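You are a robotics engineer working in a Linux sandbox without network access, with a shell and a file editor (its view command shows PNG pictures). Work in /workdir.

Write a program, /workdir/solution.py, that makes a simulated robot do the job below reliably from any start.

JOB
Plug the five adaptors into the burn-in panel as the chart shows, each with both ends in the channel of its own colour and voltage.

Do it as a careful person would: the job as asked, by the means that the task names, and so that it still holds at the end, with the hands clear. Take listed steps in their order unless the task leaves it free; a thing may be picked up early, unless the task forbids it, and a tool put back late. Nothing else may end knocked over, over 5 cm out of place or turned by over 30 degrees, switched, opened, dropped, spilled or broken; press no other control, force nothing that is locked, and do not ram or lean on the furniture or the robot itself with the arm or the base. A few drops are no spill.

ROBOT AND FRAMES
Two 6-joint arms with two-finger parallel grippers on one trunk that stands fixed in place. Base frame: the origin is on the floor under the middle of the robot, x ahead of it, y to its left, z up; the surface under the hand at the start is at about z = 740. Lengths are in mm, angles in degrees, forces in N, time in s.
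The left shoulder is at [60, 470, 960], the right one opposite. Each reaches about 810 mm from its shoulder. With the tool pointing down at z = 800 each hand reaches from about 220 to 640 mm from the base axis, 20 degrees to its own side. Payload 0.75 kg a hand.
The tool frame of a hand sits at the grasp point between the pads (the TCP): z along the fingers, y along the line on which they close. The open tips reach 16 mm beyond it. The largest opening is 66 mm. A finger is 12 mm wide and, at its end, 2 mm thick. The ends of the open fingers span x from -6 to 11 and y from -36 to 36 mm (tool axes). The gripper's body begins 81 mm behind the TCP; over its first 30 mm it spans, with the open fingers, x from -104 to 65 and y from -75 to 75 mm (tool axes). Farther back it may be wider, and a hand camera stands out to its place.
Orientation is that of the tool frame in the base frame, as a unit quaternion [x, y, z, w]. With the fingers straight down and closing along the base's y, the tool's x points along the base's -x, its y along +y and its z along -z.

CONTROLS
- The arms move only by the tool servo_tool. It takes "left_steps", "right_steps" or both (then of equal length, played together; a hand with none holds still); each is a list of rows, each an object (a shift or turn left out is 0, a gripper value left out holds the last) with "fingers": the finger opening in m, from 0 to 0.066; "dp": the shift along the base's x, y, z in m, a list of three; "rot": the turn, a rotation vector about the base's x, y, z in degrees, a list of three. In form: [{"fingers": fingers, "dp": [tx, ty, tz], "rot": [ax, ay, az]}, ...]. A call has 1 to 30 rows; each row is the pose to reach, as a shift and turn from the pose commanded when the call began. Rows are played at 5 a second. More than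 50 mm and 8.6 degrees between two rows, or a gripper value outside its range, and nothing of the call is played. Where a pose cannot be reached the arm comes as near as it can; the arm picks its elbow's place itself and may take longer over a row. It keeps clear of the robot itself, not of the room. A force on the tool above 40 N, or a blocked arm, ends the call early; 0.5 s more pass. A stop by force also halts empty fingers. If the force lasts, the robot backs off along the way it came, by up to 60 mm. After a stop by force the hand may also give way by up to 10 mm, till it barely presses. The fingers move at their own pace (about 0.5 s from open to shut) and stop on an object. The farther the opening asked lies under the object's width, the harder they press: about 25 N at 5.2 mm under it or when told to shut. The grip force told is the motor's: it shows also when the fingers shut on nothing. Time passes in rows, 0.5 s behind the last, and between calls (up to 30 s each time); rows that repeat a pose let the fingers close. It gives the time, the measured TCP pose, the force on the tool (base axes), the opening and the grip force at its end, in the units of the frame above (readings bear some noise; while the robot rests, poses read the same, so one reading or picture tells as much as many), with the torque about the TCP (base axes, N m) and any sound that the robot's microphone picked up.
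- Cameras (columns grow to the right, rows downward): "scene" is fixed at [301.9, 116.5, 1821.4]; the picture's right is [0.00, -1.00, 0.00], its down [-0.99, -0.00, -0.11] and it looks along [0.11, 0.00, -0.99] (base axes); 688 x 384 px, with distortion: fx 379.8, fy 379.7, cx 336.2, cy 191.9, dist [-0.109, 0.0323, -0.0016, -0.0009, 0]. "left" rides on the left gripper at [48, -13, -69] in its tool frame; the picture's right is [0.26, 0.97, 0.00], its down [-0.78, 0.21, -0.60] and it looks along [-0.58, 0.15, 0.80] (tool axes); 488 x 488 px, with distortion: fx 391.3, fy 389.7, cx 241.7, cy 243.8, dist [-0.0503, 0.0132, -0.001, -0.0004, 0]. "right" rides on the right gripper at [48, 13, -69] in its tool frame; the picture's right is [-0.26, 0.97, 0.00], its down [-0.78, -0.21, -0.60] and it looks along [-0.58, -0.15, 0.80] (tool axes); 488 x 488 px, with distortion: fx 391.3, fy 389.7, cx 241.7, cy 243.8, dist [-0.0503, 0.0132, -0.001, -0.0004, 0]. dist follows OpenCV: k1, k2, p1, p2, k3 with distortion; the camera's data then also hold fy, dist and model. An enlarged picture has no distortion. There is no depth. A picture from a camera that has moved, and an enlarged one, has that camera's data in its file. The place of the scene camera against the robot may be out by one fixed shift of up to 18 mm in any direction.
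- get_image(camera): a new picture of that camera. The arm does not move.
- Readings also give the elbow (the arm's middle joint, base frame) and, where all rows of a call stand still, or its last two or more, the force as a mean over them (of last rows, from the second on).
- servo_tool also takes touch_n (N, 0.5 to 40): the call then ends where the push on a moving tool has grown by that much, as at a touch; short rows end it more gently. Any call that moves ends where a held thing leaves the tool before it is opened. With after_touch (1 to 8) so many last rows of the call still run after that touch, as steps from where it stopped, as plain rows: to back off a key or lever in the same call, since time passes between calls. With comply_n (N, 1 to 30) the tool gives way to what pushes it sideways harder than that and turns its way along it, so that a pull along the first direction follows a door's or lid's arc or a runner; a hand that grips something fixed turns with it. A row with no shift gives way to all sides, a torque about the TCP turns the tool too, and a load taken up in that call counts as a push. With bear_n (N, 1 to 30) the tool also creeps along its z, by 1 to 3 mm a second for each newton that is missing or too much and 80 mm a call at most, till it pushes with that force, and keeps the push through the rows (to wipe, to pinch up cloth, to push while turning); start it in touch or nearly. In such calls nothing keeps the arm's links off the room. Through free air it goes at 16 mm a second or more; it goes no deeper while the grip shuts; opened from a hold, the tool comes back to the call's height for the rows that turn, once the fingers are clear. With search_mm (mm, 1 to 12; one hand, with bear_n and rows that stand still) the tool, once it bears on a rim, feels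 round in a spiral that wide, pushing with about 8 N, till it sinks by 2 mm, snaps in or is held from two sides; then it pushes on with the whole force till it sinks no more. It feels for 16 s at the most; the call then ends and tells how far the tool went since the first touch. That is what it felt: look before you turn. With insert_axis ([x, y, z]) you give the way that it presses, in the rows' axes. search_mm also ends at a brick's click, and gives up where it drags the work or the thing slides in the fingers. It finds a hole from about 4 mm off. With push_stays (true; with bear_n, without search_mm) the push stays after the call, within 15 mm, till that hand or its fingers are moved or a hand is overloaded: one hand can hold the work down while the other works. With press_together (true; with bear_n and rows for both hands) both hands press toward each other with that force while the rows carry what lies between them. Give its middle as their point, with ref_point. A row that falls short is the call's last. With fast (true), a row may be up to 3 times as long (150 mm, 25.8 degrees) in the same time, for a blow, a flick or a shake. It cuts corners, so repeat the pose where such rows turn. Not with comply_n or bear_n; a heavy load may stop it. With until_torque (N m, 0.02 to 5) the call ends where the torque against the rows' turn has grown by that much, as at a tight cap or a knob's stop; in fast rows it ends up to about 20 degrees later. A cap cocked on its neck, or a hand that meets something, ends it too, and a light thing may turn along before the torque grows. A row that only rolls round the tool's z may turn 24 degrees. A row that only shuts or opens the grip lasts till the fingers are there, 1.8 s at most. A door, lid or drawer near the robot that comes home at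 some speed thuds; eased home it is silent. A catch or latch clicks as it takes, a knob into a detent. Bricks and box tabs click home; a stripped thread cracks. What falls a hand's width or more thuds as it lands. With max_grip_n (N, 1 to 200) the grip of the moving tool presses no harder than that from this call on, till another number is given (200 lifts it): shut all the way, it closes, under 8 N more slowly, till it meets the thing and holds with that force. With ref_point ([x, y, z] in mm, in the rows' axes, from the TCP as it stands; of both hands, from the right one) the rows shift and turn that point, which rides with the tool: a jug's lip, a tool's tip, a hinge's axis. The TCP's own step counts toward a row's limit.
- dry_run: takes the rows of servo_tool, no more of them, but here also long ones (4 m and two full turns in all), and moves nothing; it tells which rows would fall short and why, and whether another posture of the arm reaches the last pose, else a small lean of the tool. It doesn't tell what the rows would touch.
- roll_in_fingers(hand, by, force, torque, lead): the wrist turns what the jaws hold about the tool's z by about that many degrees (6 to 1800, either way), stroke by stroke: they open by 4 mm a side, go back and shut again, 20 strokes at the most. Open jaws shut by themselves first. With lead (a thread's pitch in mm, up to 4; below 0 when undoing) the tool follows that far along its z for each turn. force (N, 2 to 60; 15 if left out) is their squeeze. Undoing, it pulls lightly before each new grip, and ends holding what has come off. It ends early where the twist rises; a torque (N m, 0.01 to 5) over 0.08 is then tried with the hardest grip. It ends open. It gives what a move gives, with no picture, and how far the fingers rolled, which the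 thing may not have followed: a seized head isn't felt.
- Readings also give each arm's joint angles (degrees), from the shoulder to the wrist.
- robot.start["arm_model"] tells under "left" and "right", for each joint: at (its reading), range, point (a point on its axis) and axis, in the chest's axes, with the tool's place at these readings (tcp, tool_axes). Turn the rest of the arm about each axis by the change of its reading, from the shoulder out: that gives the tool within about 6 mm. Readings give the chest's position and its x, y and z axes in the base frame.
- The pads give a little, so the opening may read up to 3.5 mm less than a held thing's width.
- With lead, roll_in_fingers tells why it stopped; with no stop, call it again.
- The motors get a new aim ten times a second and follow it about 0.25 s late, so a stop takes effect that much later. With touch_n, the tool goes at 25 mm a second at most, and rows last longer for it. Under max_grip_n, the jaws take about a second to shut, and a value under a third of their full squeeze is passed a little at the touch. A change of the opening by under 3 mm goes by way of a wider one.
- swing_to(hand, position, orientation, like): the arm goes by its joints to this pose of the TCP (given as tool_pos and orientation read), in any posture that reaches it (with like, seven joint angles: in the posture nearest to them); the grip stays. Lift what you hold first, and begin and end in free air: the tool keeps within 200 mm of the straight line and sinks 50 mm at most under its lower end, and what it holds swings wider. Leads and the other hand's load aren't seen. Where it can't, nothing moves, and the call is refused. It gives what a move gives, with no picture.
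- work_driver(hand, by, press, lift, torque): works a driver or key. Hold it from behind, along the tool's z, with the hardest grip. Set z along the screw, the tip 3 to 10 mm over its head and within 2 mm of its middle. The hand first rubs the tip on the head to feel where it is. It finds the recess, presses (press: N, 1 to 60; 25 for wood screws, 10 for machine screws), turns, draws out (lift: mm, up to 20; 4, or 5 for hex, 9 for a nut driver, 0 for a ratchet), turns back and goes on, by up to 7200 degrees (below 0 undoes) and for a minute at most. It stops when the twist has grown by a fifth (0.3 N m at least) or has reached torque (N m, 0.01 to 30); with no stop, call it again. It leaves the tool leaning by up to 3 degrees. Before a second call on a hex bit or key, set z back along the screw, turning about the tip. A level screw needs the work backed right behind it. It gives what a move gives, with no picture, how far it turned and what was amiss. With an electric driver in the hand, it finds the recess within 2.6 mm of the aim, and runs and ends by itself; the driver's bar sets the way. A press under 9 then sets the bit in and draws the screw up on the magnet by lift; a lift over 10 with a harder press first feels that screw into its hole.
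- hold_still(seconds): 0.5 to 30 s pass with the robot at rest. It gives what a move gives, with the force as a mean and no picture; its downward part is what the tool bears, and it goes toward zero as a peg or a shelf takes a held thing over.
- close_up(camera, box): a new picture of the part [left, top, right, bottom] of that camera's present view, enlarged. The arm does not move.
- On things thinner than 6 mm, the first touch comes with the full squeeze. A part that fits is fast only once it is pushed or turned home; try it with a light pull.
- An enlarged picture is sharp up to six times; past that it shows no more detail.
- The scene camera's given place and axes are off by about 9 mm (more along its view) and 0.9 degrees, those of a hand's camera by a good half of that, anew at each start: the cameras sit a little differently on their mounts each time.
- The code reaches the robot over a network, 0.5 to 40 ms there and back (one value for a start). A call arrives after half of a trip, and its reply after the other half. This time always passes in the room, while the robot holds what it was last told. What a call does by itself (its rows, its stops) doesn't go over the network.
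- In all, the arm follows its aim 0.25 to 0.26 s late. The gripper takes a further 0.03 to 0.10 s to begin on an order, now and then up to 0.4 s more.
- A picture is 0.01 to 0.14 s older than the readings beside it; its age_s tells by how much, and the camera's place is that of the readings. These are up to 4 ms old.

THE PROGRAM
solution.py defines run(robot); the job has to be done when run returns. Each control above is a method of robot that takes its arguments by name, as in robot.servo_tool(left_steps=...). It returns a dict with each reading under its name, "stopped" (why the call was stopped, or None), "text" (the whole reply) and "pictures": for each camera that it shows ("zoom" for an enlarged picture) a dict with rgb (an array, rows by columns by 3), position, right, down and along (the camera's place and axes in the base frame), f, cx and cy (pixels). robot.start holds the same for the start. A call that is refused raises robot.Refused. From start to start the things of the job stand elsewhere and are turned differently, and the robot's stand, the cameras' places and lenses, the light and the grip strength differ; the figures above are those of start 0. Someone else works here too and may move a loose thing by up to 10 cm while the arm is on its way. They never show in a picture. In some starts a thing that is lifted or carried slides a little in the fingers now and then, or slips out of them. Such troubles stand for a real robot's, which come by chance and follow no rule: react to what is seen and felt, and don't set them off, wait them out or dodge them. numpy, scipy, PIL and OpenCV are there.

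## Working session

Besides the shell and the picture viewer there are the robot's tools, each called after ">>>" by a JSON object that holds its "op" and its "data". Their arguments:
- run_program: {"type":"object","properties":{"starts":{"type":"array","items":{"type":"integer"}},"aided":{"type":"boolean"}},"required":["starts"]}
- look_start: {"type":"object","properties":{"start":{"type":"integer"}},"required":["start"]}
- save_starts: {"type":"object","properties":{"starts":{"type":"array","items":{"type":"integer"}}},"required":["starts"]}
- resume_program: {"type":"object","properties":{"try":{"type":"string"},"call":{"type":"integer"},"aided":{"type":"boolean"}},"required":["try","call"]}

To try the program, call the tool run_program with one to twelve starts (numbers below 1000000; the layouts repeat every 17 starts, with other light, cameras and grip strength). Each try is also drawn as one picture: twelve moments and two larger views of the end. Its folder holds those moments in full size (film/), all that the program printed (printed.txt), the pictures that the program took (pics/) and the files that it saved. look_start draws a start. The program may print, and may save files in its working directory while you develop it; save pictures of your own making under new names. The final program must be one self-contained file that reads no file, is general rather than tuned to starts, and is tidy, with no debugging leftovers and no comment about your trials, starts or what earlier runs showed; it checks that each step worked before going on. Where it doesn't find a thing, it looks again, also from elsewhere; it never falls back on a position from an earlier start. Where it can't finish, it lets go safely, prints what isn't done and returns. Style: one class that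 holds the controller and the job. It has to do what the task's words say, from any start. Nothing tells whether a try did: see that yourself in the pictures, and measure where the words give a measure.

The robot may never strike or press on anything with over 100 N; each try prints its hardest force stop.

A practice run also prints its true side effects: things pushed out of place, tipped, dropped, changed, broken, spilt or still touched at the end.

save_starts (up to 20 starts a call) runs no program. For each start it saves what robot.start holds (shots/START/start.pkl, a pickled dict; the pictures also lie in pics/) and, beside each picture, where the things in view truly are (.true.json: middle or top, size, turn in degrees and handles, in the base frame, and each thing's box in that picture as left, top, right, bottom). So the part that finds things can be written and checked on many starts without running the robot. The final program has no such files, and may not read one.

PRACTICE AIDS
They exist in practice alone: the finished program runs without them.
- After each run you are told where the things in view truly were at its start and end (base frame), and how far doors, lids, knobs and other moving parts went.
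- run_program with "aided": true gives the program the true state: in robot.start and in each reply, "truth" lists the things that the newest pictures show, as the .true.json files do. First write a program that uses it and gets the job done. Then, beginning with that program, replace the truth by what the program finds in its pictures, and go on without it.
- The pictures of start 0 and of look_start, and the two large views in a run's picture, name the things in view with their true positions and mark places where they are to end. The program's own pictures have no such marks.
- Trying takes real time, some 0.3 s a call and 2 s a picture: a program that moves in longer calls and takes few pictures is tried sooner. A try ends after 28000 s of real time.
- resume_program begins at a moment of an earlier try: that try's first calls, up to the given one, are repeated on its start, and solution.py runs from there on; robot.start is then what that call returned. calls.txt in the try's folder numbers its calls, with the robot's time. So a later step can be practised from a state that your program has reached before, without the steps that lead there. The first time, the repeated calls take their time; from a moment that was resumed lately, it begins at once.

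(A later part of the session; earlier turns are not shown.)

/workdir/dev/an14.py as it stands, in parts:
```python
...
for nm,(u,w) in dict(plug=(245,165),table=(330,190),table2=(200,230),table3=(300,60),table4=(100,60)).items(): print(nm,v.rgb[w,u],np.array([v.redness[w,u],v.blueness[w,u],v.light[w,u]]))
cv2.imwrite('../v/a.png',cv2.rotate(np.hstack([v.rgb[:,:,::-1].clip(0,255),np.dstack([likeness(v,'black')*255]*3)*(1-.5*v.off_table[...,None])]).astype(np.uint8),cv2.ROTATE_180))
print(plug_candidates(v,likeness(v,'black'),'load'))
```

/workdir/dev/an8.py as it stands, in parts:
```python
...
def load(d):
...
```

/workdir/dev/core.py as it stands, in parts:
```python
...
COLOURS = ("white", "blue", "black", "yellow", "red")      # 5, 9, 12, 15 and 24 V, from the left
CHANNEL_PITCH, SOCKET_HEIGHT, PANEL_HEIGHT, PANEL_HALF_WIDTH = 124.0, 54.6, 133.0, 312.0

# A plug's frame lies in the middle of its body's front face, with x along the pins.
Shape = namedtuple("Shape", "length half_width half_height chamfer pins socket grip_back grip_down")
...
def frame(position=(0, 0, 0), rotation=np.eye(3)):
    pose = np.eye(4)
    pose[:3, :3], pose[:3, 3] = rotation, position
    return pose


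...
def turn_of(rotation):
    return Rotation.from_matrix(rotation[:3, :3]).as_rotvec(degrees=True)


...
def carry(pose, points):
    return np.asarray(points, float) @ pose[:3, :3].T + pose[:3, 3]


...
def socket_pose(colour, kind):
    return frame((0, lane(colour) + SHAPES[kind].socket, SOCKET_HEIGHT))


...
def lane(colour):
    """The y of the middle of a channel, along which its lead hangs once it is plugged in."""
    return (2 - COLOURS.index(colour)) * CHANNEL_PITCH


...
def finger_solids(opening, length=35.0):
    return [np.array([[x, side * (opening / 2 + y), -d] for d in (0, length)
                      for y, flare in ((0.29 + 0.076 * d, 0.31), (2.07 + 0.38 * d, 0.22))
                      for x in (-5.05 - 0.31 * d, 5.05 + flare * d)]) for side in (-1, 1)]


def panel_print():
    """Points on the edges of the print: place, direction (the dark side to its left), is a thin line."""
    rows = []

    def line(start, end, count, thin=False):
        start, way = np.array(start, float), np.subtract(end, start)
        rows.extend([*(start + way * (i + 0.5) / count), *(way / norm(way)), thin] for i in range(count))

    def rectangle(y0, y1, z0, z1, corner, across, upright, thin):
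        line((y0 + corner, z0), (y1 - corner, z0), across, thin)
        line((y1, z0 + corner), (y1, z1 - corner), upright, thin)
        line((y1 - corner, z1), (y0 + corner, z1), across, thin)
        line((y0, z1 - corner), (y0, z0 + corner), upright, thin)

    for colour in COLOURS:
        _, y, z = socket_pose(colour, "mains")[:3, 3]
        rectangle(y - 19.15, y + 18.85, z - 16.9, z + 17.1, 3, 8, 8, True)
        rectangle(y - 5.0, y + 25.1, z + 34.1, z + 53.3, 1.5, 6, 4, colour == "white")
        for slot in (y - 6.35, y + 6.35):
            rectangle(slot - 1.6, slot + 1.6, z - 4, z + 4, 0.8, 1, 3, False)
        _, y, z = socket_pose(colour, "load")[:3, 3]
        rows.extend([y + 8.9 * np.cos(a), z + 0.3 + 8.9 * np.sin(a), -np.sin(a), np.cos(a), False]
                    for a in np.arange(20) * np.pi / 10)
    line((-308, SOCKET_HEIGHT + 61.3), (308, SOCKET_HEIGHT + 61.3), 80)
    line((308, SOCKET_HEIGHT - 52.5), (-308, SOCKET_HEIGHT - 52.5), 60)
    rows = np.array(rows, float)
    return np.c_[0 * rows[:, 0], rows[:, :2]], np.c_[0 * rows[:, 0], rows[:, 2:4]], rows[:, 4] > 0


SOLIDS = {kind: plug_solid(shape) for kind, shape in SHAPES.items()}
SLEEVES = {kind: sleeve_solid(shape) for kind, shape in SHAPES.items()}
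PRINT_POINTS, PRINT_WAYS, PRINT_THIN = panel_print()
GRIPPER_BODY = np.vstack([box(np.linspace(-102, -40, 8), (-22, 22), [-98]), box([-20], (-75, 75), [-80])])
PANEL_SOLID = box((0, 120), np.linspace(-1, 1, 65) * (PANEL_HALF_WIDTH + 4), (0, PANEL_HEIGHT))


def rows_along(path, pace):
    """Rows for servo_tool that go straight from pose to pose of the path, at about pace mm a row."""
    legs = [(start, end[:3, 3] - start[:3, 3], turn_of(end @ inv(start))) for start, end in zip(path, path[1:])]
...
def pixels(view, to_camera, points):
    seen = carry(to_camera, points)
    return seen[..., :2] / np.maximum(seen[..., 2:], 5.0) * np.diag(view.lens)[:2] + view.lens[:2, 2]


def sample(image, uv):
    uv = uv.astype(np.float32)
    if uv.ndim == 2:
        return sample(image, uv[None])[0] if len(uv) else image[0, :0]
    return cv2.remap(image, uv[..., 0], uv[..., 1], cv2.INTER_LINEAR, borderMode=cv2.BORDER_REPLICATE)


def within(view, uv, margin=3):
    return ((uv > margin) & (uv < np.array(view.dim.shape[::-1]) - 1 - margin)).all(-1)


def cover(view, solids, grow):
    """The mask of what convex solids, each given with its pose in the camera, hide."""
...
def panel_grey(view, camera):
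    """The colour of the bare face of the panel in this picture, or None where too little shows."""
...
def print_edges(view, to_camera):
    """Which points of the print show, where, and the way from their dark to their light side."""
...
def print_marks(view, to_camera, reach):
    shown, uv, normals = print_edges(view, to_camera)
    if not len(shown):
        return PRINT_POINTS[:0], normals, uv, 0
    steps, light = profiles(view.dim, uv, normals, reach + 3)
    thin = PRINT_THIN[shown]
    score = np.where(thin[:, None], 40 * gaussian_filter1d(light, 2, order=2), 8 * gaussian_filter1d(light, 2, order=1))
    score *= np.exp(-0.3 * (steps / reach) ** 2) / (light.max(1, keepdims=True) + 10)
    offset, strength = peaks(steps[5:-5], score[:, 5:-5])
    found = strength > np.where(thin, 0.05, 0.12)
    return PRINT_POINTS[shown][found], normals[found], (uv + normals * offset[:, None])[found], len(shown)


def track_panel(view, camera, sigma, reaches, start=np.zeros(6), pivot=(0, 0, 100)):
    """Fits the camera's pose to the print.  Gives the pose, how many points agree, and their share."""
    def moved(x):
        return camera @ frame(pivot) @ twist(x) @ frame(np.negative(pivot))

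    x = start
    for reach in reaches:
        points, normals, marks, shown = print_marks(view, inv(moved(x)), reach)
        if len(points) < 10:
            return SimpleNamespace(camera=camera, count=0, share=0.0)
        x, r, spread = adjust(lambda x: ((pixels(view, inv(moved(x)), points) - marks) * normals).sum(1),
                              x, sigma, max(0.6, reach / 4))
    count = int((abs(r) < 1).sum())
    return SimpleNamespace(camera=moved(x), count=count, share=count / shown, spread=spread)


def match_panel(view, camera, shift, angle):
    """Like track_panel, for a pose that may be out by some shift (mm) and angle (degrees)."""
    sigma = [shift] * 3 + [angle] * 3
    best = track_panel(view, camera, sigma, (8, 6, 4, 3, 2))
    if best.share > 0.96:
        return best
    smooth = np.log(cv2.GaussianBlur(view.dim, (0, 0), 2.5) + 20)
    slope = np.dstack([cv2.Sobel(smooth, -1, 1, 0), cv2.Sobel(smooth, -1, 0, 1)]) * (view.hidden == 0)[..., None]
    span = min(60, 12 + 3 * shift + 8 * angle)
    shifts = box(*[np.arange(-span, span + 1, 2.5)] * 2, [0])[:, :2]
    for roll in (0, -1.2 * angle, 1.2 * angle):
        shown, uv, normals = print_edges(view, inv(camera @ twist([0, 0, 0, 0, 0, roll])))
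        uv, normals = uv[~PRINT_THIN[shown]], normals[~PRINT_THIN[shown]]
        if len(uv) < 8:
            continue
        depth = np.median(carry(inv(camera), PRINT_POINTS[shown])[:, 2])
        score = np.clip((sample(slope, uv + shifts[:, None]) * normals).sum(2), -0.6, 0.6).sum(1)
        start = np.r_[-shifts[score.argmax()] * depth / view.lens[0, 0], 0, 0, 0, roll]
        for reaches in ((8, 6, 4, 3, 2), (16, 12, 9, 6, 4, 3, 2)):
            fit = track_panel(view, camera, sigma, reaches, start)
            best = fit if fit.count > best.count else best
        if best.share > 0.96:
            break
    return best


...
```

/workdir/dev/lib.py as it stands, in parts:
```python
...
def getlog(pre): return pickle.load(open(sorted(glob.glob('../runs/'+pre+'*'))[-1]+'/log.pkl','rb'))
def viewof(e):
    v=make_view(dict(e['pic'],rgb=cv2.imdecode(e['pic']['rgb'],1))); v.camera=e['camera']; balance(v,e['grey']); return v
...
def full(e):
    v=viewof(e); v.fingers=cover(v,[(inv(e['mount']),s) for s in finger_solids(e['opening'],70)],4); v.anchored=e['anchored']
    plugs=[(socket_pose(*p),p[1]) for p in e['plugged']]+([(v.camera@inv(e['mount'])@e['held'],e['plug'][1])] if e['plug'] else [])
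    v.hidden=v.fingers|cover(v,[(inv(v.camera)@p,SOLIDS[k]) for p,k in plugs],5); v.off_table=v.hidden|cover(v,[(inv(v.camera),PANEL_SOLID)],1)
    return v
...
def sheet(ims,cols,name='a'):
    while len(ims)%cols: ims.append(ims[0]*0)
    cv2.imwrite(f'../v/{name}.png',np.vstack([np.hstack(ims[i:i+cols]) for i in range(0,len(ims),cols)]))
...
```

View /workdir/v/a.png

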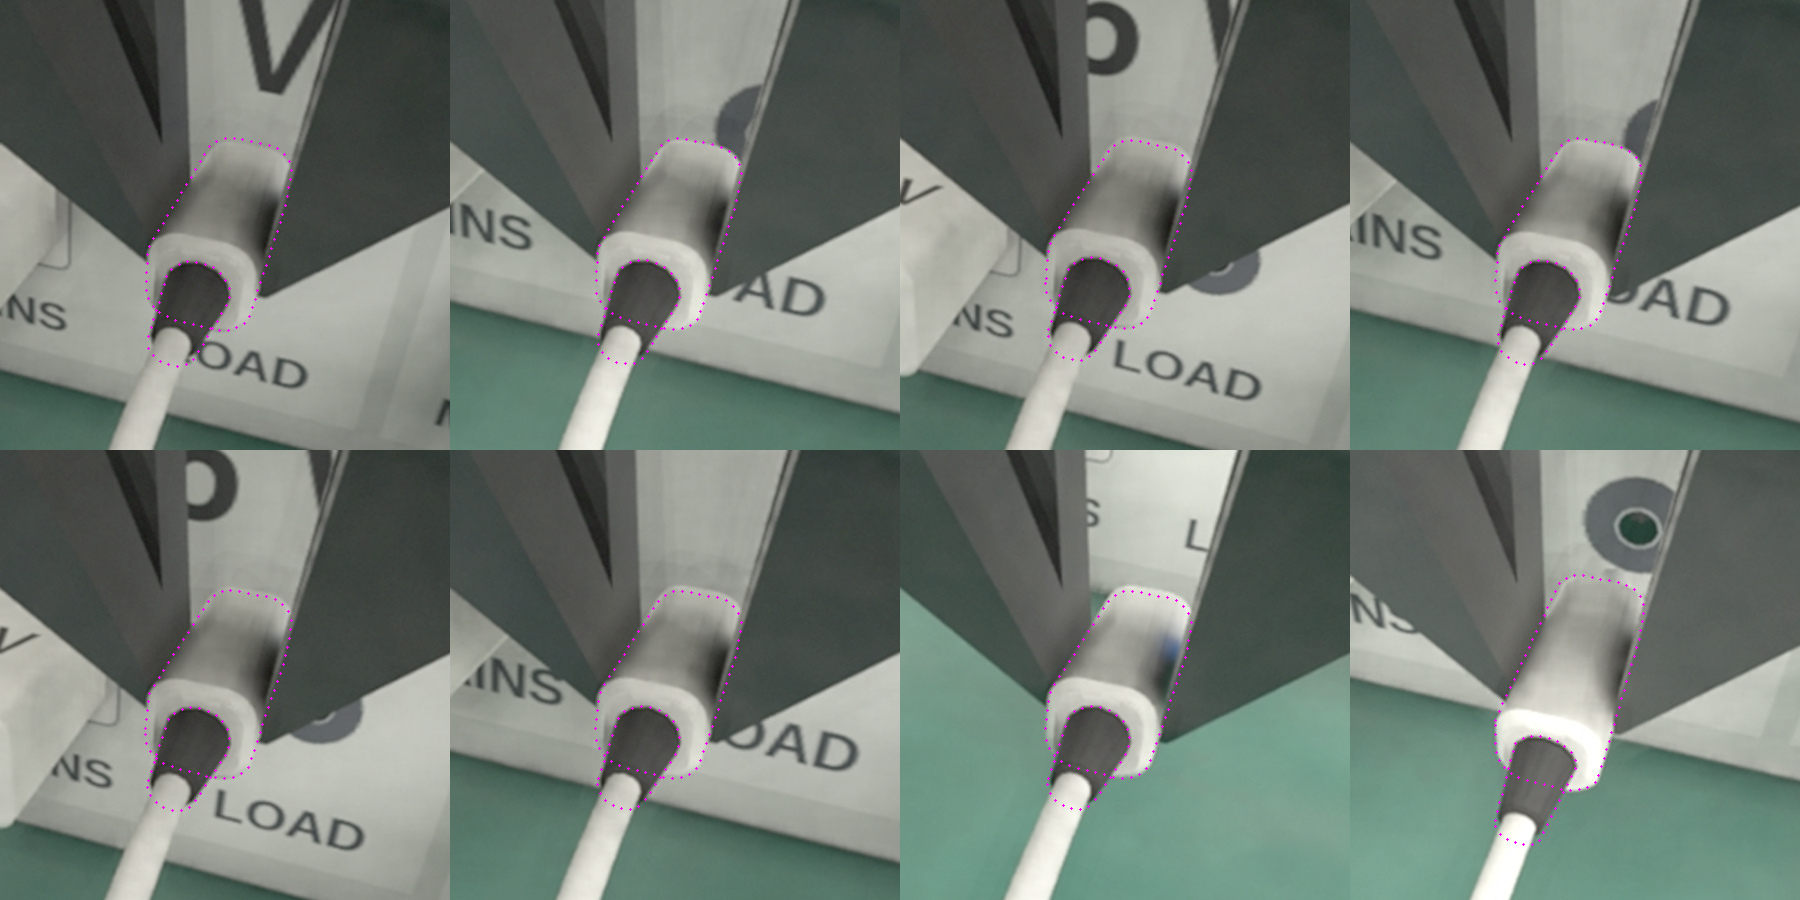

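```bash
cd /workdir/dev; cat > p3.py <<'E'
exec(open('lib.py').read())
L=getlog('013_start1'); ims=[]
def prep(e):
    v=viewof(e); v.fingers=cover(v,[(inv(e['mount']),s) for s in finger_solids(e['opening'],70)],4)
    plugs=[(socket_pose(*p),p[1]) for p in e['plugged']]+([(e['guess']@inv(e['mount'])@e['held'],e['plug'][1])] if e['plug'] else [])
    v.hidden=v.fingers|cover(v,[(inv(e['guess'])@p,SOLIDS[k]) for p,k in plugs],5); return v
def show(v,cam):
    im=cv2.resize((255*(v.rgb.clip(0,255)/255)**.6)[:,:,::-1].astype(np.uint8),None,fx=1.3,fy=1.3); h=cv2.resize(v.hidden,None,fx=1.3,fy=1.3)>0; im[h]=im[h]*.6+np.array([60,0,0])
    sh,uv,n=print_edges(v,inv(cam)); p,nn,m,_=print_marks(v,inv(cam),2)
    for u in uv: cv2.circle(im,tuple(int(a*1.3) for a in u),2,(0,0,255),-1)
    for u in m: cv2.circle(im,tuple(int(a*1.3) for a in u),2,(0,255,0),-1)
    return cv2.rotate(im,cv2.ROTATE_180)
if __name__=='__main__':
  for i in (66,67):
    e=L[i]; v=prep(e); best=None
    for dy in range(-10,14,3):
        f=track_panel(v,frame((2,dy,0))@e['guess'],[6]*3+[2.3]*3,(8,6,4,3,2)); print(i,dy,f.count,round(f.share,2),(f.camera-e['guess'])[:3,3],turn_of(f.camera@inv(e['guess'])))
        if best is None or f.share>best.share: best=f
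    ims+=[show(v,e['guess']),show(v,e['camera']),show(v,best.camera)]
  sheet(ims,3)
E
python p3.py
```

```text
66 -10 37 0.79 [ 4.23 -8.    0.82] [-0.18  0.37 -0.26]
66 -7 37 0.79 [ 4.22 -7.96  0.82] [-0.19  0.36 -0.28]
66 -4 26 0.65 [ 4.62 -3.35  1.  ] [-0.2   0.5  -0.32]
66 -1 31 0.94 [4.19 3.   0.77] [-0.22  0.35 -0.32]
66 2 31 0.94 [4.19 3.05 0.77] [-0.23  0.35 -0.33]
66 5 23 0.82 [4.51 5.67 0.94] [-0.21  0.46 -0.33]
66 8 25 0.83 [4.4  8.67 0.87] [-0.21  0.42 -0.32]
66 11 22 0.71 [ 4.59 11.59  0.96] [-0.16  0.49 -0.3 ]
67 -10 16 0.52 [  1.21 -10.02  -0.74] [-0.03  0.18  0.03]
67 -7 19 0.63 [ 1.51 -5.46 -1.11] [0.17 0.15 0.27]
67 -4 19 0.63 [ 1.16 -5.17 -1.27] [0.1  0.01 0.18]
67 -1 18 0.6 [ 1.46  0.08 -0.71] [-0.08  0.25 -0.02]
67 2 21 0.66 [ 0.82  0.2  -0.6 ] [-0.07  0.11 -0.01]
67 5 15 0.68 [ 1.22  4.98 -0.73] [-0.04  0.18  0.04]
67 8 19 0.9 [ 0.74 11.01 -0.28] [-0.03  0.18  0.02]
67 11 19 0.95 [ 0.99 11.03 -0.18] [-0.03  0.27  0.01]
```

View /workdir/v/a.png

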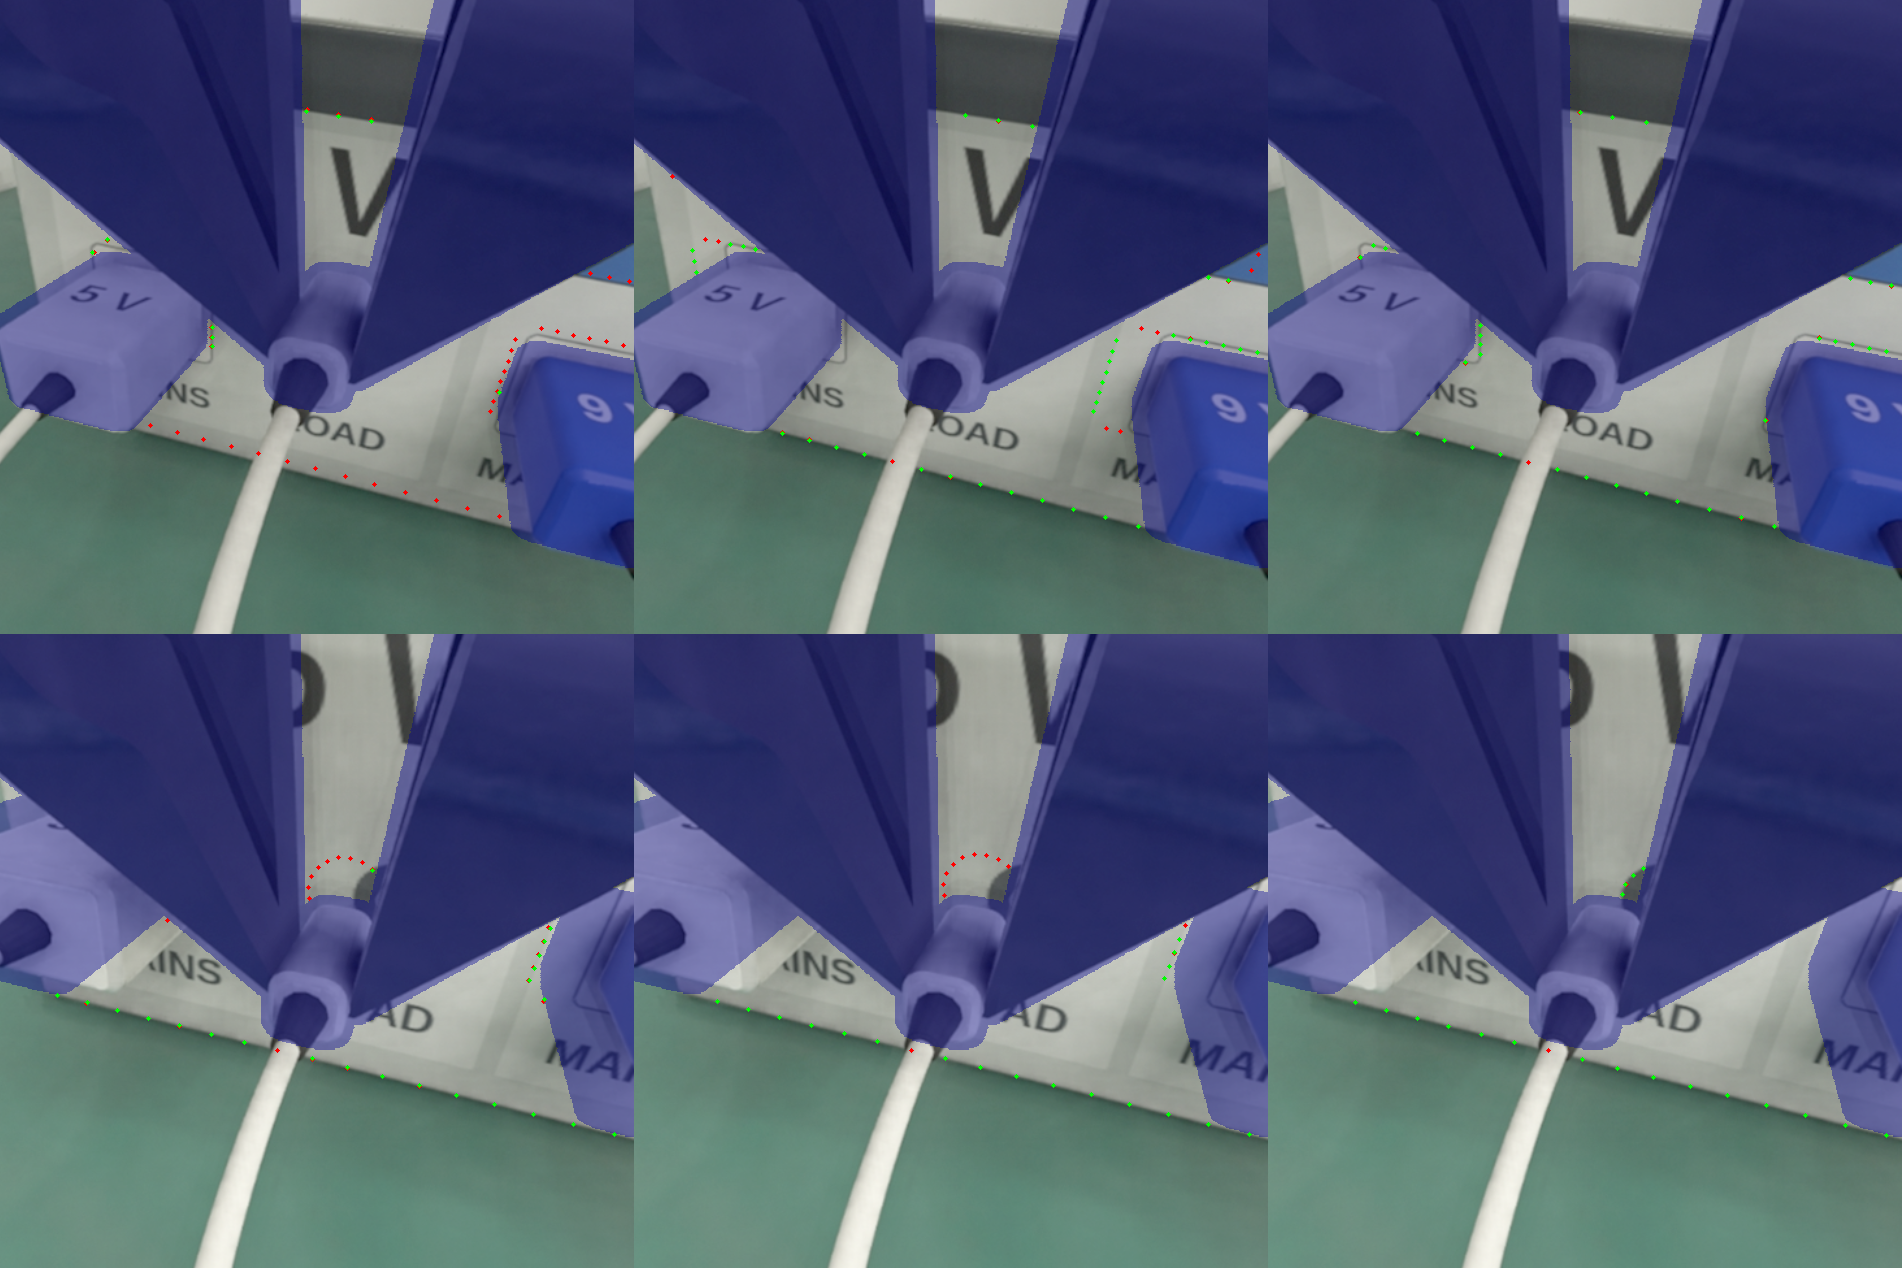

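```bash
cd /workdir/dev; cat > p4.py <<'E'
exec(open('lib.py').read())
st=0.125
y,z=np.meshgrid(np.arange(70,-70,-st),np.arange(120,-2,-st))
acc={c:[np.zeros(y.shape),np.zeros(y.shape)] for c in COLOURS}
for run in ('013_start1','013_start2','013_start6','013_start7'):
  for e in getlog(run):
    if not e['anchored'] or e['plug'] or e['tag']=='survey': continue
    v=full(e); f=track_panel(v,v.camera,[1]*3+[.4]*3,(2,))
    if f.count<90 or f.share<.97: continue
    g=panel_grey(v,v.camera)
    if g is None or g.max()>225: continue
    for c in COLOURS:
        if any(p[0]==c for p in e['plugged']) or abs(v.camera[1,3]-lane(c))>130: continue
        P=np.dstack([0*y,y+lane(c),z]); uv=pixels(v,inv(v.camera),P); w=within(v,uv)*(sample(v.hidden,uv)==0)/np.maximum(carry(inv(v.camera),P)[...,2],50)**6
        acc[c][0]+=w*sample(v.dim,uv)/g.min(); acc[c][1]+=w
ims={c:a[0]/(a[1]+1e-30) for c,a in acc.items()}
pickle.dump(ims,open('/tmp/mos.pkl','wb'))
m=sum(acc[c][0] for c in COLOURS)/(sum(acc[c][1] for c in COLOURS)+1e-30)
im=cv2.cvtColor((m*200).clip(0,255).astype(np.uint8),cv2.COLOR_GRAY2BGR)
for Y in range(-70,71,10): cv2.line(im,(int((70-Y)/st),im.shape[0]-30),(int((70-Y)/st),im.shape[0]),(0,0,255)); cv2.putText(im,str(Y),(int((70-Y)/st),im.shape[0]-32),0,.5,(0,0,255))
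for Z in range(0,121,10): cv2.line(im,(0,int((120-Z)/st)),(30,int((120-Z)/st)),(0,0,255)); cv2.putText(im,str(Z),(32,int((120-Z)/st)),0,.5,(0,0,255))
cv2.imwrite('../v/a.png',im)
row=lambda z0,z1: m[int((120-z1)/st):int((120-z0)/st)].mean(0)
r=row(40,80); d=gaussian_filter1d(r,4,order=1)
for k in list(range(0,130,8))+list(range(990,1120,8)): print('%.1f %.3f'%(70-k*st,r[k]),end=' | ')
E
python p4.py
```

```text
70.0 0.993 | 69.0 0.997 | 68.0 0.998 | 67.0 0.999 | 66.0 1.000 | 65.0 0.966 | 64.0 0.911 | 63.0 0.909 | 62.0 0.910 | 61.0 0.910 | 60.0 0.911 | 59.0 0.969 | 58.0 1.009 | 57.0 1.009 | 56.0 1.011 | 55.0 1.012 | 54.0 1.014 | -53.8 1.016 | -54.8 1.017 | -55.8 1.017 | -56.8 1.017 | -57.8 1.017 | -58.8 1.000 | -59.8 0.927 | -60.8 0.919 | -61.8 0.919 | -62.8 0.918 | -63.8 0.916 | -64.8 0.954 | -65.8 1.005 | -66.8 1.002 | -67.8 1.000 | -68.8 0.998 | -69.8 0.997 | 
```

View /workdir/v/a.png

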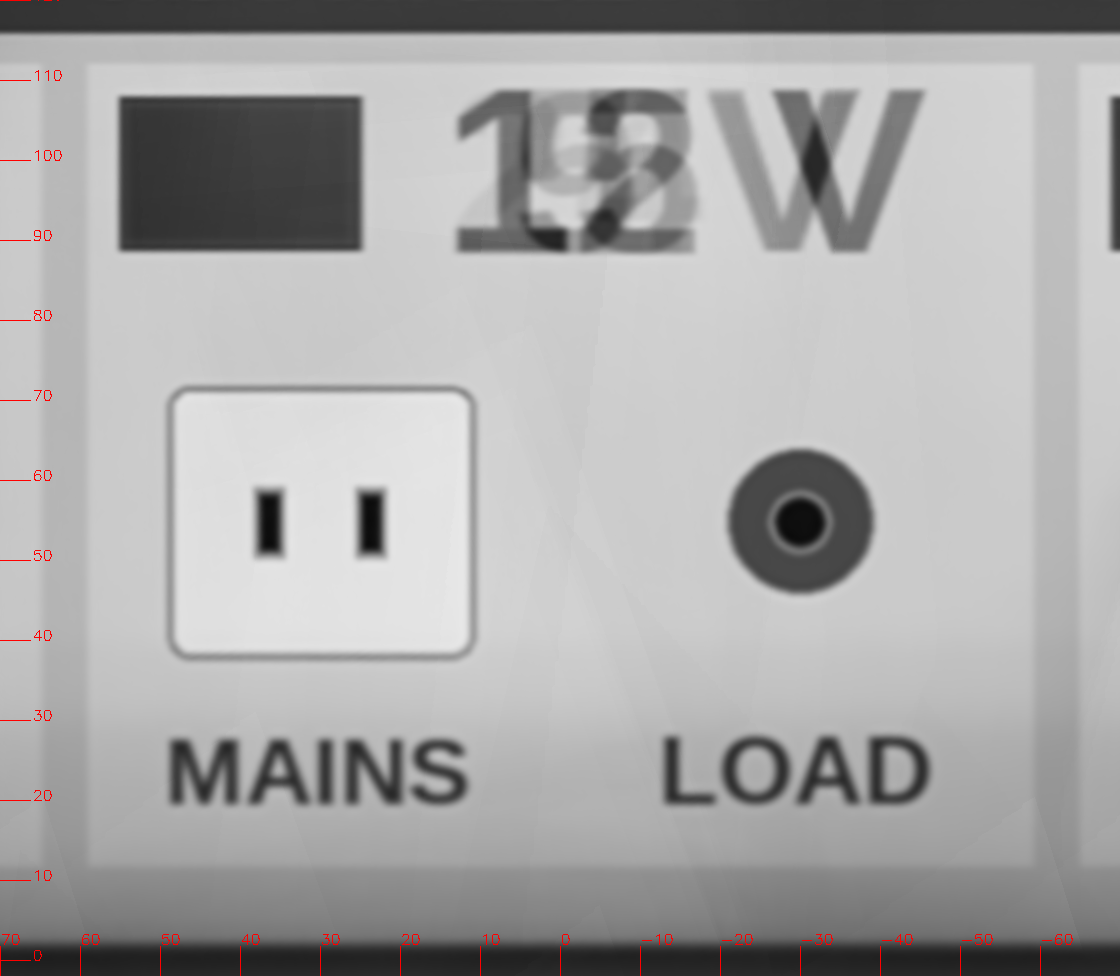

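```bash
cd /workdir/dev; cp core.py core_v2.py; cp job.py job_v2.py; python - <<'E'
import pickle,numpy as np
from scipy.ndimage import gaussian_filter1d
ims=pickle.load(open('/tmp/mos.pkl','rb')); st=.125
def edges(r,th=.012):
    d=gaussian_filter1d(r,2,order=1); a=abs(d)
    return [(round(70-k*st,2),'D' if d[k]<0 else 'L') for k in range(1,len(r)-1) if a[k]>th and a[k]>=a[k-1] and a[k]>a[k+1]]
m=(ims['black']+ims['blue']+ims['yellow'])/3
for z in (21,23.5,26): print(z,edges(m[int((120-z)/st)]))
for c in ims:
    for z in (91,99,106): print(c,z,[e for e in edges(ims[c][int((120-z)/st)],.02) if -50<e[0]<-17])
print(edges(m[int(40/st):int(80/st)].mean(0),.004))
E
```

```text
21 [(48.62, 'D'), (47.12, 'L'), (45.5, 'D'), (43.38, 'L'), (41.88, 'D'), (40.25, 'L'), (38.62, 'D'), (37.0, 'L'), (33.38, 'D'), (31.75, 'L'), (30.12, 'D'), (28.5, 'L'), (26.75, 'D'), (25.25, 'L'), (22.62, 'D'), (19.88, 'L'), (18.38, 'D'), (16.62, 'L'), (13.62, 'D'), (12.0, 'L'), (-13.0, 'D'), (-14.75, 'L'), (-19.25, 'L'), (-21.12, 'D'), (-23.0, 'L'), (-25.75, 'D'), (-27.75, 'L'), (-29.88, 'D'), (-31.62, 'L'), (-35.38, 'D'), (-37.0, 'L'), (-38.62, 'D'), (-40.38, 'L'), (-43.25, 'D'), (-45.12, 'L')]
23.5 [(48.75, 'D'), (47.25, 'L'), (46.25, 'D'), (45.12, 'L'), (43.88, 'D'), (42.75, 'L'), (41.75, 'D'), (40.25, 'L'), (37.62, 'D'), (36.12, 'L'), (34.25, 'D'), (32.62, 'L'), (30.12, 'D'), (28.5, 'L'), (26.75, 'D'), (25.38, 'L'), (24.0, 'D'), (22.5, 'L'), (21.25, 'D'), (19.75, 'L'), (17.38, 'D'), (12.38, 'L'), (-13.0, 'D'), (-14.75, 'L'), (-20.25, 'D'), (-22.0, 'L'), (-26.88, 'D'), (-28.62, 'L'), (-30.88, 'D'), (-32.5, 'L'), (-34.5, 'D'), (-36.12, 'L'), (-38.62, 'D'), (-40.38, 'L'), (-44.38, 'D'), (-46.0, 'L')]
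26 [(48.62, 'D'), (45.88, 'L'), (43.12, 'D'), (40.38, 'L'), (36.75, 'D'), (33.5, 'L'), (30.12, 'D'), (28.5, 'L'), (26.75, 'D'), (23.88, 'L'), (21.38, 'D'), (19.88, 'L'), (18.25, 'D'), (16.5, 'L'), (14.0, 'D'), (12.12, 'L'), (-13.0, 'D'), (-14.75, 'L'), (-20.75, 'D'), (-22.62, 'L'), (-26.25, 'D'), (-28.12, 'L'), (-31.75, 'D'), (-33.0, 'L'), (-33.88, 'D'), (-35.25, 'L'), (-38.62, 'D'), (-40.38, 'L'), (-43.62, 'D'), (-45.5, 'L')]
white 91 [(-25.0, 'D'), (-30.88, 'L')]
white 99 [(-22.0, 'D'), (-25.88, 'L'), (-30.0, 'D'), (-33.75, 'L')]
white 106 [(-19.5, 'D'), (-23.75, 'L'), (-32.25, 'D'), (-36.38, 'L')]
blue 91 [(-24.62, 'D'), (-30.62, 'L')]
blue 99 [(-21.62, 'D'), (-25.5, 'L'), (-29.62, 'D'), (-33.38, 'L')]
blue 106 [(-19.0, 'D'), (-23.25, 'L'), (-32.0, 'D'), (-36.0, 'L')]
black 91 [(-33.0, 'D'), (-39.25, 'L')]
black 99 [(-30.0, 'D'), (-33.88, 'L'), (-38.25, 'D'), (-42.0, 'L')]
black 106 [(-27.5, 'D'), (-31.75, 'L'), (-40.5, 'D'), (-44.62, 'L')]
yellow 91 [(-33.0, 'D'), (-39.0, 'L')]
yellow 99 [(-30.12, 'D'), (-34.0, 'L'), (-38.0, 'D'), (-42.0, 'L')]
yellow 106 [(-27.62, 'D'), (-31.75, 'L'), (-40.25, 'D'), (-44.5, 'L')]
red 91 [(-33.25, 'D'), (-39.38, 'L')]
red 99 [(-30.25, 'D'), (-34.0, 'L'), (-38.38, 'D'), (-42.25, 'L')]
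red 106 [(-27.62, 'D'), (-31.88, 'L'), (-40.62, 'D'), (-44.88, 'L')]
[(64.75, 'D'), (59.12, 'L'), (49.38, 'D'), (48.25, 'L'), (37.88, 'D'), (34.75, 'L'), (25.25, 'D'), (22.12, 'L'), (11.5, 'D'), (10.38, 'L'), (-21.38, 'D'), (-27.25, 'D'), (-32.62, 'L'), (-38.62, 'L'), (-59.12, 'D'), (-64.88, 'L')]
```

```bash
cd /workdir/dev; python - <<'E'
s=open('core.py').read()
a=s.index('def panel_print():'); b=s.index('SOLIDS = {')
s=s[:a]+'''def panel_print():
    """Points on the edges of the print: place, direction (the dark side to its left), and sort."""
    rows = []

    def line(start, end, count, sort=BOLD):
        start, way = np.array(start, float), np.subtract(end, start)
        rows.extend([*(start + way * (i + 0.5) / count), *(way / norm(way)), sort] for i in range(count))

    def rectangle(y0, y1, z0, z1, corner, across, upright, sort=BOLD):
        line((y0 + corner, z0), (y1 - corner, z0), across, sort)
        line((y1, z0 + corner), (y1, z1 - corner), upright, sort)
        line((y1 - corner, z1), (y0 + corner, z1), across, sort)
        line((y0, z1 - corner), (y0, z0 + corner), upright, sort)

    for colour in COLOURS:
        _, y, z = socket_pose(colour, "mains")[:3, 3]
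        rectangle(y - 19.15, y + 18.85, z - 16.9, z + 17.1, 3, 8, 8, THIN)                          # the mains plate
        rectangle(y - 5.0, y + 25.1, z + 34.1, z + 53.3, 1.5, 6, 4, THIN if colour == "white" else BOLD)    # the swatch
        for slot in (y - 6.35, y + 6.35):
            rectangle(slot - 1.6, slot + 1.6, z - 4, z + 4, 0.8, 1, 3)
        _, y, z = socket_pose(colour, "load")[:3, 3]
        rows.extend([y + 8.9 * np.cos(a), z + 0.3 + 8.9 * np.sin(a), -np.sin(a), np.cos(a), BOLD]
                    for a in np.arange(20) * np.pi / 10)
        y = lane(colour)
        rectangle(y + 59.1, y - 59.1, 14, 86, 0, 0, 10, FAINT)                                      # the channel's sides
        for right, left in ((40.3, 48.65), (28.5, 30.1), (19.8, 26.75), (-14.75, -13.0), (-40.4, -38.6)):
            rectangle(y + right, y + left, 21.5, 26, 0, 0, 2)                                       # MAINS, LOAD
        y -= 27.8 if colour in COLOURS[:2] else 36.1
        for start, end, count in (((3.05, 91), (8.55, 106), 4), ((-8.55, 106), (-3.05, 91), 4),     # the V
                                  ((4.3, 106), (2.15, 99), 2), ((-2.15, 99), (-4.3, 106), 2)):
            line(np.add(start, (y, 0)), np.add(end, (y, 0)), count)
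    line((-308, SOCKET_HEIGHT + 61.3), (308, SOCKET_HEIGHT + 61.3), 80)
    line((308, SOCKET_HEIGHT - 52.5), (-308, SOCKET_HEIGHT - 52.5), 60)
    rows = np.array(rows, float)
    return np.c_[0 * rows[:, 0], rows[:, :2]], np.c_[0 * rows[:, 0], rows[:, 2:4]], rows[:, 4]


'''+s[b:]
s=s.replace('PRINT_POINTS, PRINT_WAYS, PRINT_THIN = panel_print()','PRINT_POINTS, PRINT_WAYS, PRINT_SORTS = panel_print()')
s=s.replace('''CHANNEL_PITCH, SOCKET_HEIGHT, PANEL_HEIGHT, PANEL_HALF_WIDTH = 124.0, 54.6, 133.0, 312.0
''','''CHANNEL_PITCH, SOCKET_HEIGHT, PANEL_HEIGHT, PANEL_HALF_WIDTH = 124.0, 54.6, 133.0, 312.0
BOLD, FAINT, THIN = range(3)                               # the print has bold edges, faint edges and thin lines
''')
s=s.replace('''    thin = PRINT_THIN[shown]
    score = np.where(thin[:, None], 40 *''','''    sort = PRINT_SORTS[shown]
    score = np.where(sort[:, None] == THIN, 40 *''')
s=s.replace('found = strength > np.where(thin, 0.05, 0.12)','found = strength > np.where(sort == BOLD, 0.12, 0.05)')
s=s.replace('''return SimpleNamespace(camera=camera, count=0, share=0.0)
        x, r, spread = adjust''','''return SimpleNamespace(camera=camera, count=0, share=0.0, score=-np.inf)
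        x, r, _ = adjust''')
s=s.replace('share=count / shown, spread=spread)','share=count / shown, score=count - 2 * (shown - count))')
s=s.replace('''    if best.share > 0.96:
        return best
    smooth''','''    if best.share > 0.94:
        return best
    for aside in np.outer((1, -1, 2, -2), (0, 1, 0)) * min(shift, 4):
        fit = track_panel(view, frame(aside) @ camera, sigma, (8, 6, 4, 3, 2))
        best = fit if fit.score > best.score + 1 else best
    if best.share > 0.94:
        return best
    smooth''')
s=s.replace('uv, normals = uv[~PRINT_THIN[shown]], normals[~PRINT_THIN[shown]]','uv, normals = uv[PRINT_SORTS[shown] == BOLD], normals[PRINT_SORTS[shown] == BOLD]')
s=s.replace('''            best = fit if fit.count > best.count else best
        if best.share > 0.96:''','''            best = fit if fit.score > best.score + 1 else best
        if best.share > 0.94:''')
open('core.py','w').write(s)
E
cat > p5.py <<'E'
exec(open('p3.py').read().split("if __name__")[0])
import time
from multiprocessing import Pool
def work(run):
    out=[]; t=time.time()
    for i,e in enumerate(getlog(run)):
        v=prep(e); d=e['camera']@inv(e['mount']); g=e['guess']@inv(e['mount'])
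        f=match_panel(v,e['guess'],6,2.3); h=f.camera@inv(e['mount'])
        out.append((run,i,e['tag'],e['anchored'],f.count,f.share,(h-d)[:3,3],turn_of(h@inv(d))))
    print(run,(time.time()-t)/len(out)); return out
with Pool(2) as p: R=sum(p.map(work,['013_start1','013_start2','013_start4','013_start6','013_start7','013_start8']),[])
pickle.dump(R,open('/tmp/R.pkl','wb'))
A=[r for r in R if r[3]]
print(len(R),len(A),'share pct',np.percentile([r[5] for r in A],[1,5,25,50]))
for tag in set(r[2] for r in A): print(tag,np.percentile([r[5] for r in A if r[2]==tag],[1,5,25,50]),np.mean([r[6] for r in A if r[2]==tag],0),np.std([r[6] for r in A if r[2]==tag],0))
for r in R:
    if r[3] and (norm(r[6])>2 or r[5]<.8) or not r[3] and r[4]>10: print(r[0][-6:],*r[1:5],round(r[5],2),r[6],r[7])
E
python p5.py
```

```text
951 875 share pct [0.86 0.91 0.97 0.99]
survey [0.88 0.92 0.95 0.97] [ 0.27 -0.18  0.09] [0.41 0.6  0.22]
measure_hold [0.77 0.87 0.97 0.99] [0.08 0.42 0.05] [0.73 2.31 0.61]
pick_up [0.87 0.92 0.99 1.  ] [0.07 0.04 0.15] [0.28 0.51 0.4 ]
lay_down [0.94 0.97 1.   1.  ] [0.08 0.04 0.1 ] [0.24 0.47 0.41]
measure_gap [0.9  0.95 0.98 0.99] [ 0.15  0.01 -0.02] [0.57 0.21 0.09]
start1 6 pick_up False 36 1.0 [ 0.96 -3.   -1.9 ] [-1.52  0.39 -1.15]
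start1 9 lay_down False 11 1.0 [0.53 4.04 0.61] [-0.66 -0.58 -0.06]
start1 12 measure_hold False 13 1.0 [-0.12 -0.61  0.7 ] [ 0.72 -0.18 -0.17]
start1 21 measure_hold True 80 0.98 [1.83 0.86 0.36] [-0.29  1.02 -0.2 ]
start1 37 measure_hold False 28 1.0 [-3.82 -5.97 -2.06] [-1.7   0.34  0.39]
start1 62 measure_hold True 33 0.77 [ 0.91  0.32 -0.12] [-0.23  0.26 -0.59]
start1 66 measure_hold True 68 0.93 [-0.33 11.04 -0.14] [-0.14 -0.22 -0.13]
start1 67 measure_hold True 50 0.93 [-0.86 10.67  0.44] [ 0.3  -0.27  0.32]
start1 68 measure_hold True 58 0.87 [-0.22 10.6  -0.04] [ 0.18 -0.12  0.22]
start1 69 measure_hold True 49 0.94 [-0.13 10.64 -0.38] [ 0.07 -0.37  0.08]
start1 70 measure_hold True 56 0.84 [-0.78 15.9  -0.15] [-0.21 -0.45 -0.17]
start1 71 measure_hold True 39 0.95 [-0.69 16.07  0.69] [-0.33  0.05 -0.36]
start1 72 measure_hold False 26 1.0 [-3.03 11.2  -1.85] [-1.17  0.67 -0.47]
start1 76 measure_hold False 43 0.96 [-0.9   1.68 -0.01] [ 0.45 -0.23 -0.21]
start1 90 pick_up False 44 1.0 [ 0.7  -1.3   0.37] [-0.63 -0.83 -0.86]
start1 91 pick_up False 21 1.0 [ 1.4  -3.36  1.39] [-0.59 -0.67 -0.25]
start1 99 pick_up False 11 1.0 [-0.14  4.57  1.59] [-0.41 -0.82  0.29]
start2 12 measure_hold False 14 1.0 [ 0.35  0.73 -0.9 ] [-0.3   0.33  0.17]
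start2 17 measure_hold True 72 1.0 [ 0.82 -1.47  2.33] [-0.24  0.87  0.19]
start2 37 measure_hold True 52 0.98 [-0.03 -0.24  2.35] [0.09 1.16 0.17]
start2 74 pick_up False 40 0.93 [-0.65 -0.67  1.5 ] [0.03 0.14 0.33]
start2 75 pick_up False 27 1.0 [-1.84 -0.14 -0.71] [-0.13  0.11 -0.03]
start2 85 measure_hold False 48 1.0 [-3.25  0.65  0.64] [-0.11  0.1  -0.31]
start4 25 measure_hold False 22 1.0 [-0.16  0.91  0.62] [-0.16 -0.2   0.41]
start4 63 measure_hold False 27 0.9 [-3.8   0.64  1.35] [ 0.72 -0.55  0.25]
start4 96 measure_hold True 65 1.0 [0.68 2.22 0.38] [-0.22  0.19 -0.84]
start4 97 lay_down True 121 1.0 [1.35 1.33 1.06] [-0.23  0.48 -0.4 ]
start4 99 pick_up True 32 1.0 [1.14 2.47 1.33] [-0.73  0.57 -0.89]
start4 105 measure_hold False 33 0.94 [2.19 3.44 1.89] [1.45 0.08 0.93]
start4 106 measure_hold False 25 0.96 [1.42 2.61 2.13] [ 1.58 -0.13  0.92]
start4 111 measure_hold False 40 0.91 [0.16 3.32 0.87] [ 0.67 -0.29  0.32]
start4 112 measure_hold False 32 0.94 [0.02 2.7  1.02] [ 0.71 -0.15  0.31]
start6 12 measure_hold False 12 1.0 [-0.03 -0.02  0.17] [ 0.3  -0.05 -0.03]
start6 37 measure_hold False 31 1.0 [-0.22 -1.87  0.18] [0.39 0.52 0.29]
start6 60 measure_hold False 53 0.98 [-2.68 -0.98 -1.4 ] [ 0.08  0.19 -0.27]
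start6 61 measure_hold False 46 1.0 [-2.62 -0.68 -1.56] [ 0.2  -0.26 -0.27]
start6 74 pick_up False 45 0.94 [-0.29  1.5  -0.08] [ 0.06 -0.09  0.23]
start6 75 pick_up False 36 1.0 [-0.37  1.26 -0.95] [ 0.08 -0.05  0.43]
start6 91 measure_hold False 47 0.94 [-1.17  0.46  0.08] [-0.16 -0.07 -0.23]
start7 12 measure_hold False 13 1.0 [-2.73  0.6  -2.99] [-0.11  1.04  0.52]
start7 17 measure_hold True 68 1.0 [ 0.26 -3.01  0.69] [-0.17  0.21  1.01]
start7 21 measure_hold True 70 1.0 [1.5  1.44 3.79] [-0.3   1.96 -0.96]
start7 59 measure_hold False 22 1.0 [-0.65 -0.49  0.58] [-0.16  0.42  0.26]
start7 102 measure_hold False 51 0.98 [ 1.38  2.08 -0.05] [-0.69  0.29 -0.7 ]
start7 103 measure_hold False 47 0.98 [ 0.73  1.93 -0.87] [-0.56 -0.05 -0.52]
start7 118 measure_hold False 25 0.96 [4.01 0.18 4.2 ] [-0.54 -2.52 -0.59]
start7 121 pick_up True 67 0.79 [0.18 0.85 0.2 ] [-0.07  0.11 -0.41]
start7 136 measure_hold True 26 0.76 [0.28 0.98 0.38] [ 0.12  0.25 -0.38]
start7 158 pick_up False 30 1.0 [-1.36 -0.62 -3.99] [ 0.2  -0.65  0.44]
start7 168 measure_hold False 40 1.0 [-4.42  1.69  0.41] [-0.11  0.44 -0.33]
start8 12 measure_hold False 12 1.0 [ 0.07  0.34 -0.25] [-0.23  0.08  0.09]
start8 17 measure_hold False 25 1.0 [ 2.5   0.05 -1.06] [ 0.05  0.48 -0.29]
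start8 70 pick_up True 73 1.0 [-0.53  2.5   0.03] [-0.14 -0.03 -1.35]
start8 78 measure_hold True 65 1.0 [1.11 1.57 0.74] [-0.02  0.28 -0.51]
start8 81 pick_up True 62 1.0 [ 0.54  1.59 -1.42] [-0.16 -0.39 -0.51]
start8 82 measure_hold True 25 0.51 [ 7.95  2.89 -5.91] [-0.12  1.15 -0.35]
start8 98 measure_hold False 32 1.0 [ 1.94 -2.19  3.33] [1.4  1.   0.35]
start8 106 pick_up False 43 1.0 [-3.46 -1.47  3.65] [ 0.06 -0.4  -0.83]
start8 107 pick_up False 20 1.0 [-3.05 -3.38  2.49] [ 0.2  -0.39  0.08]
start8 143 survey False 28 1.0 [-0.79  1.2   0.58] [ 0.33 -0.31  0.17]
start8 148 survey True 139 0.95 [1.56 1.01 0.87] [-0.08  0.3  -0.1 ]
start8 159 survey False 16 1.0 [-0.47 -0.54  0.4 ] [ 0.29 -0.24 -0.01]
start8 175 survey False 20 1.0 [ 0.04  0.87 -0.09] [ 0.4  -0.47  0.46]
start8 191 survey False 19 1.0 [ 0.01  0.41 -0.31] [ 0.54 -0.45  0.46]
start8 197 survey True 131 0.9 [-0.06 -2.31  0.28] [0.2  0.05 0.43]
start8 207 survey False 14 1.0 [0.13 0.4  0.07] [ 0.31 -0.08  0.17]
start8 212 survey True 140 0.96 [1.29 1.35 0.85] [-0.12  0.27 -0.17]
start8 223 survey False 15 1.0 [0.1  0.82 0.21] [ 0.41 -0.41  0.09]
start8 239 survey False 16 1.0 [-0.45  0.61  0.14] [ 0.36 -0.29  0.28]
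start8 244 survey True 135 0.94 [1.86 1.   0.99] [-0.09  0.35 -0.08]
start8 248 survey True 159 0.93 [ 0.66 -1.98  0.34] [0.26 0.18 0.44]
start8 255 survey False 15 1.0 [ 0.47 -0.15  0.46] [ 0.2  -0.27  0.02]
start8 260 survey True 136 0.95 [2.02 1.04 1.07] [-0.1   0.38 -0.08]
```

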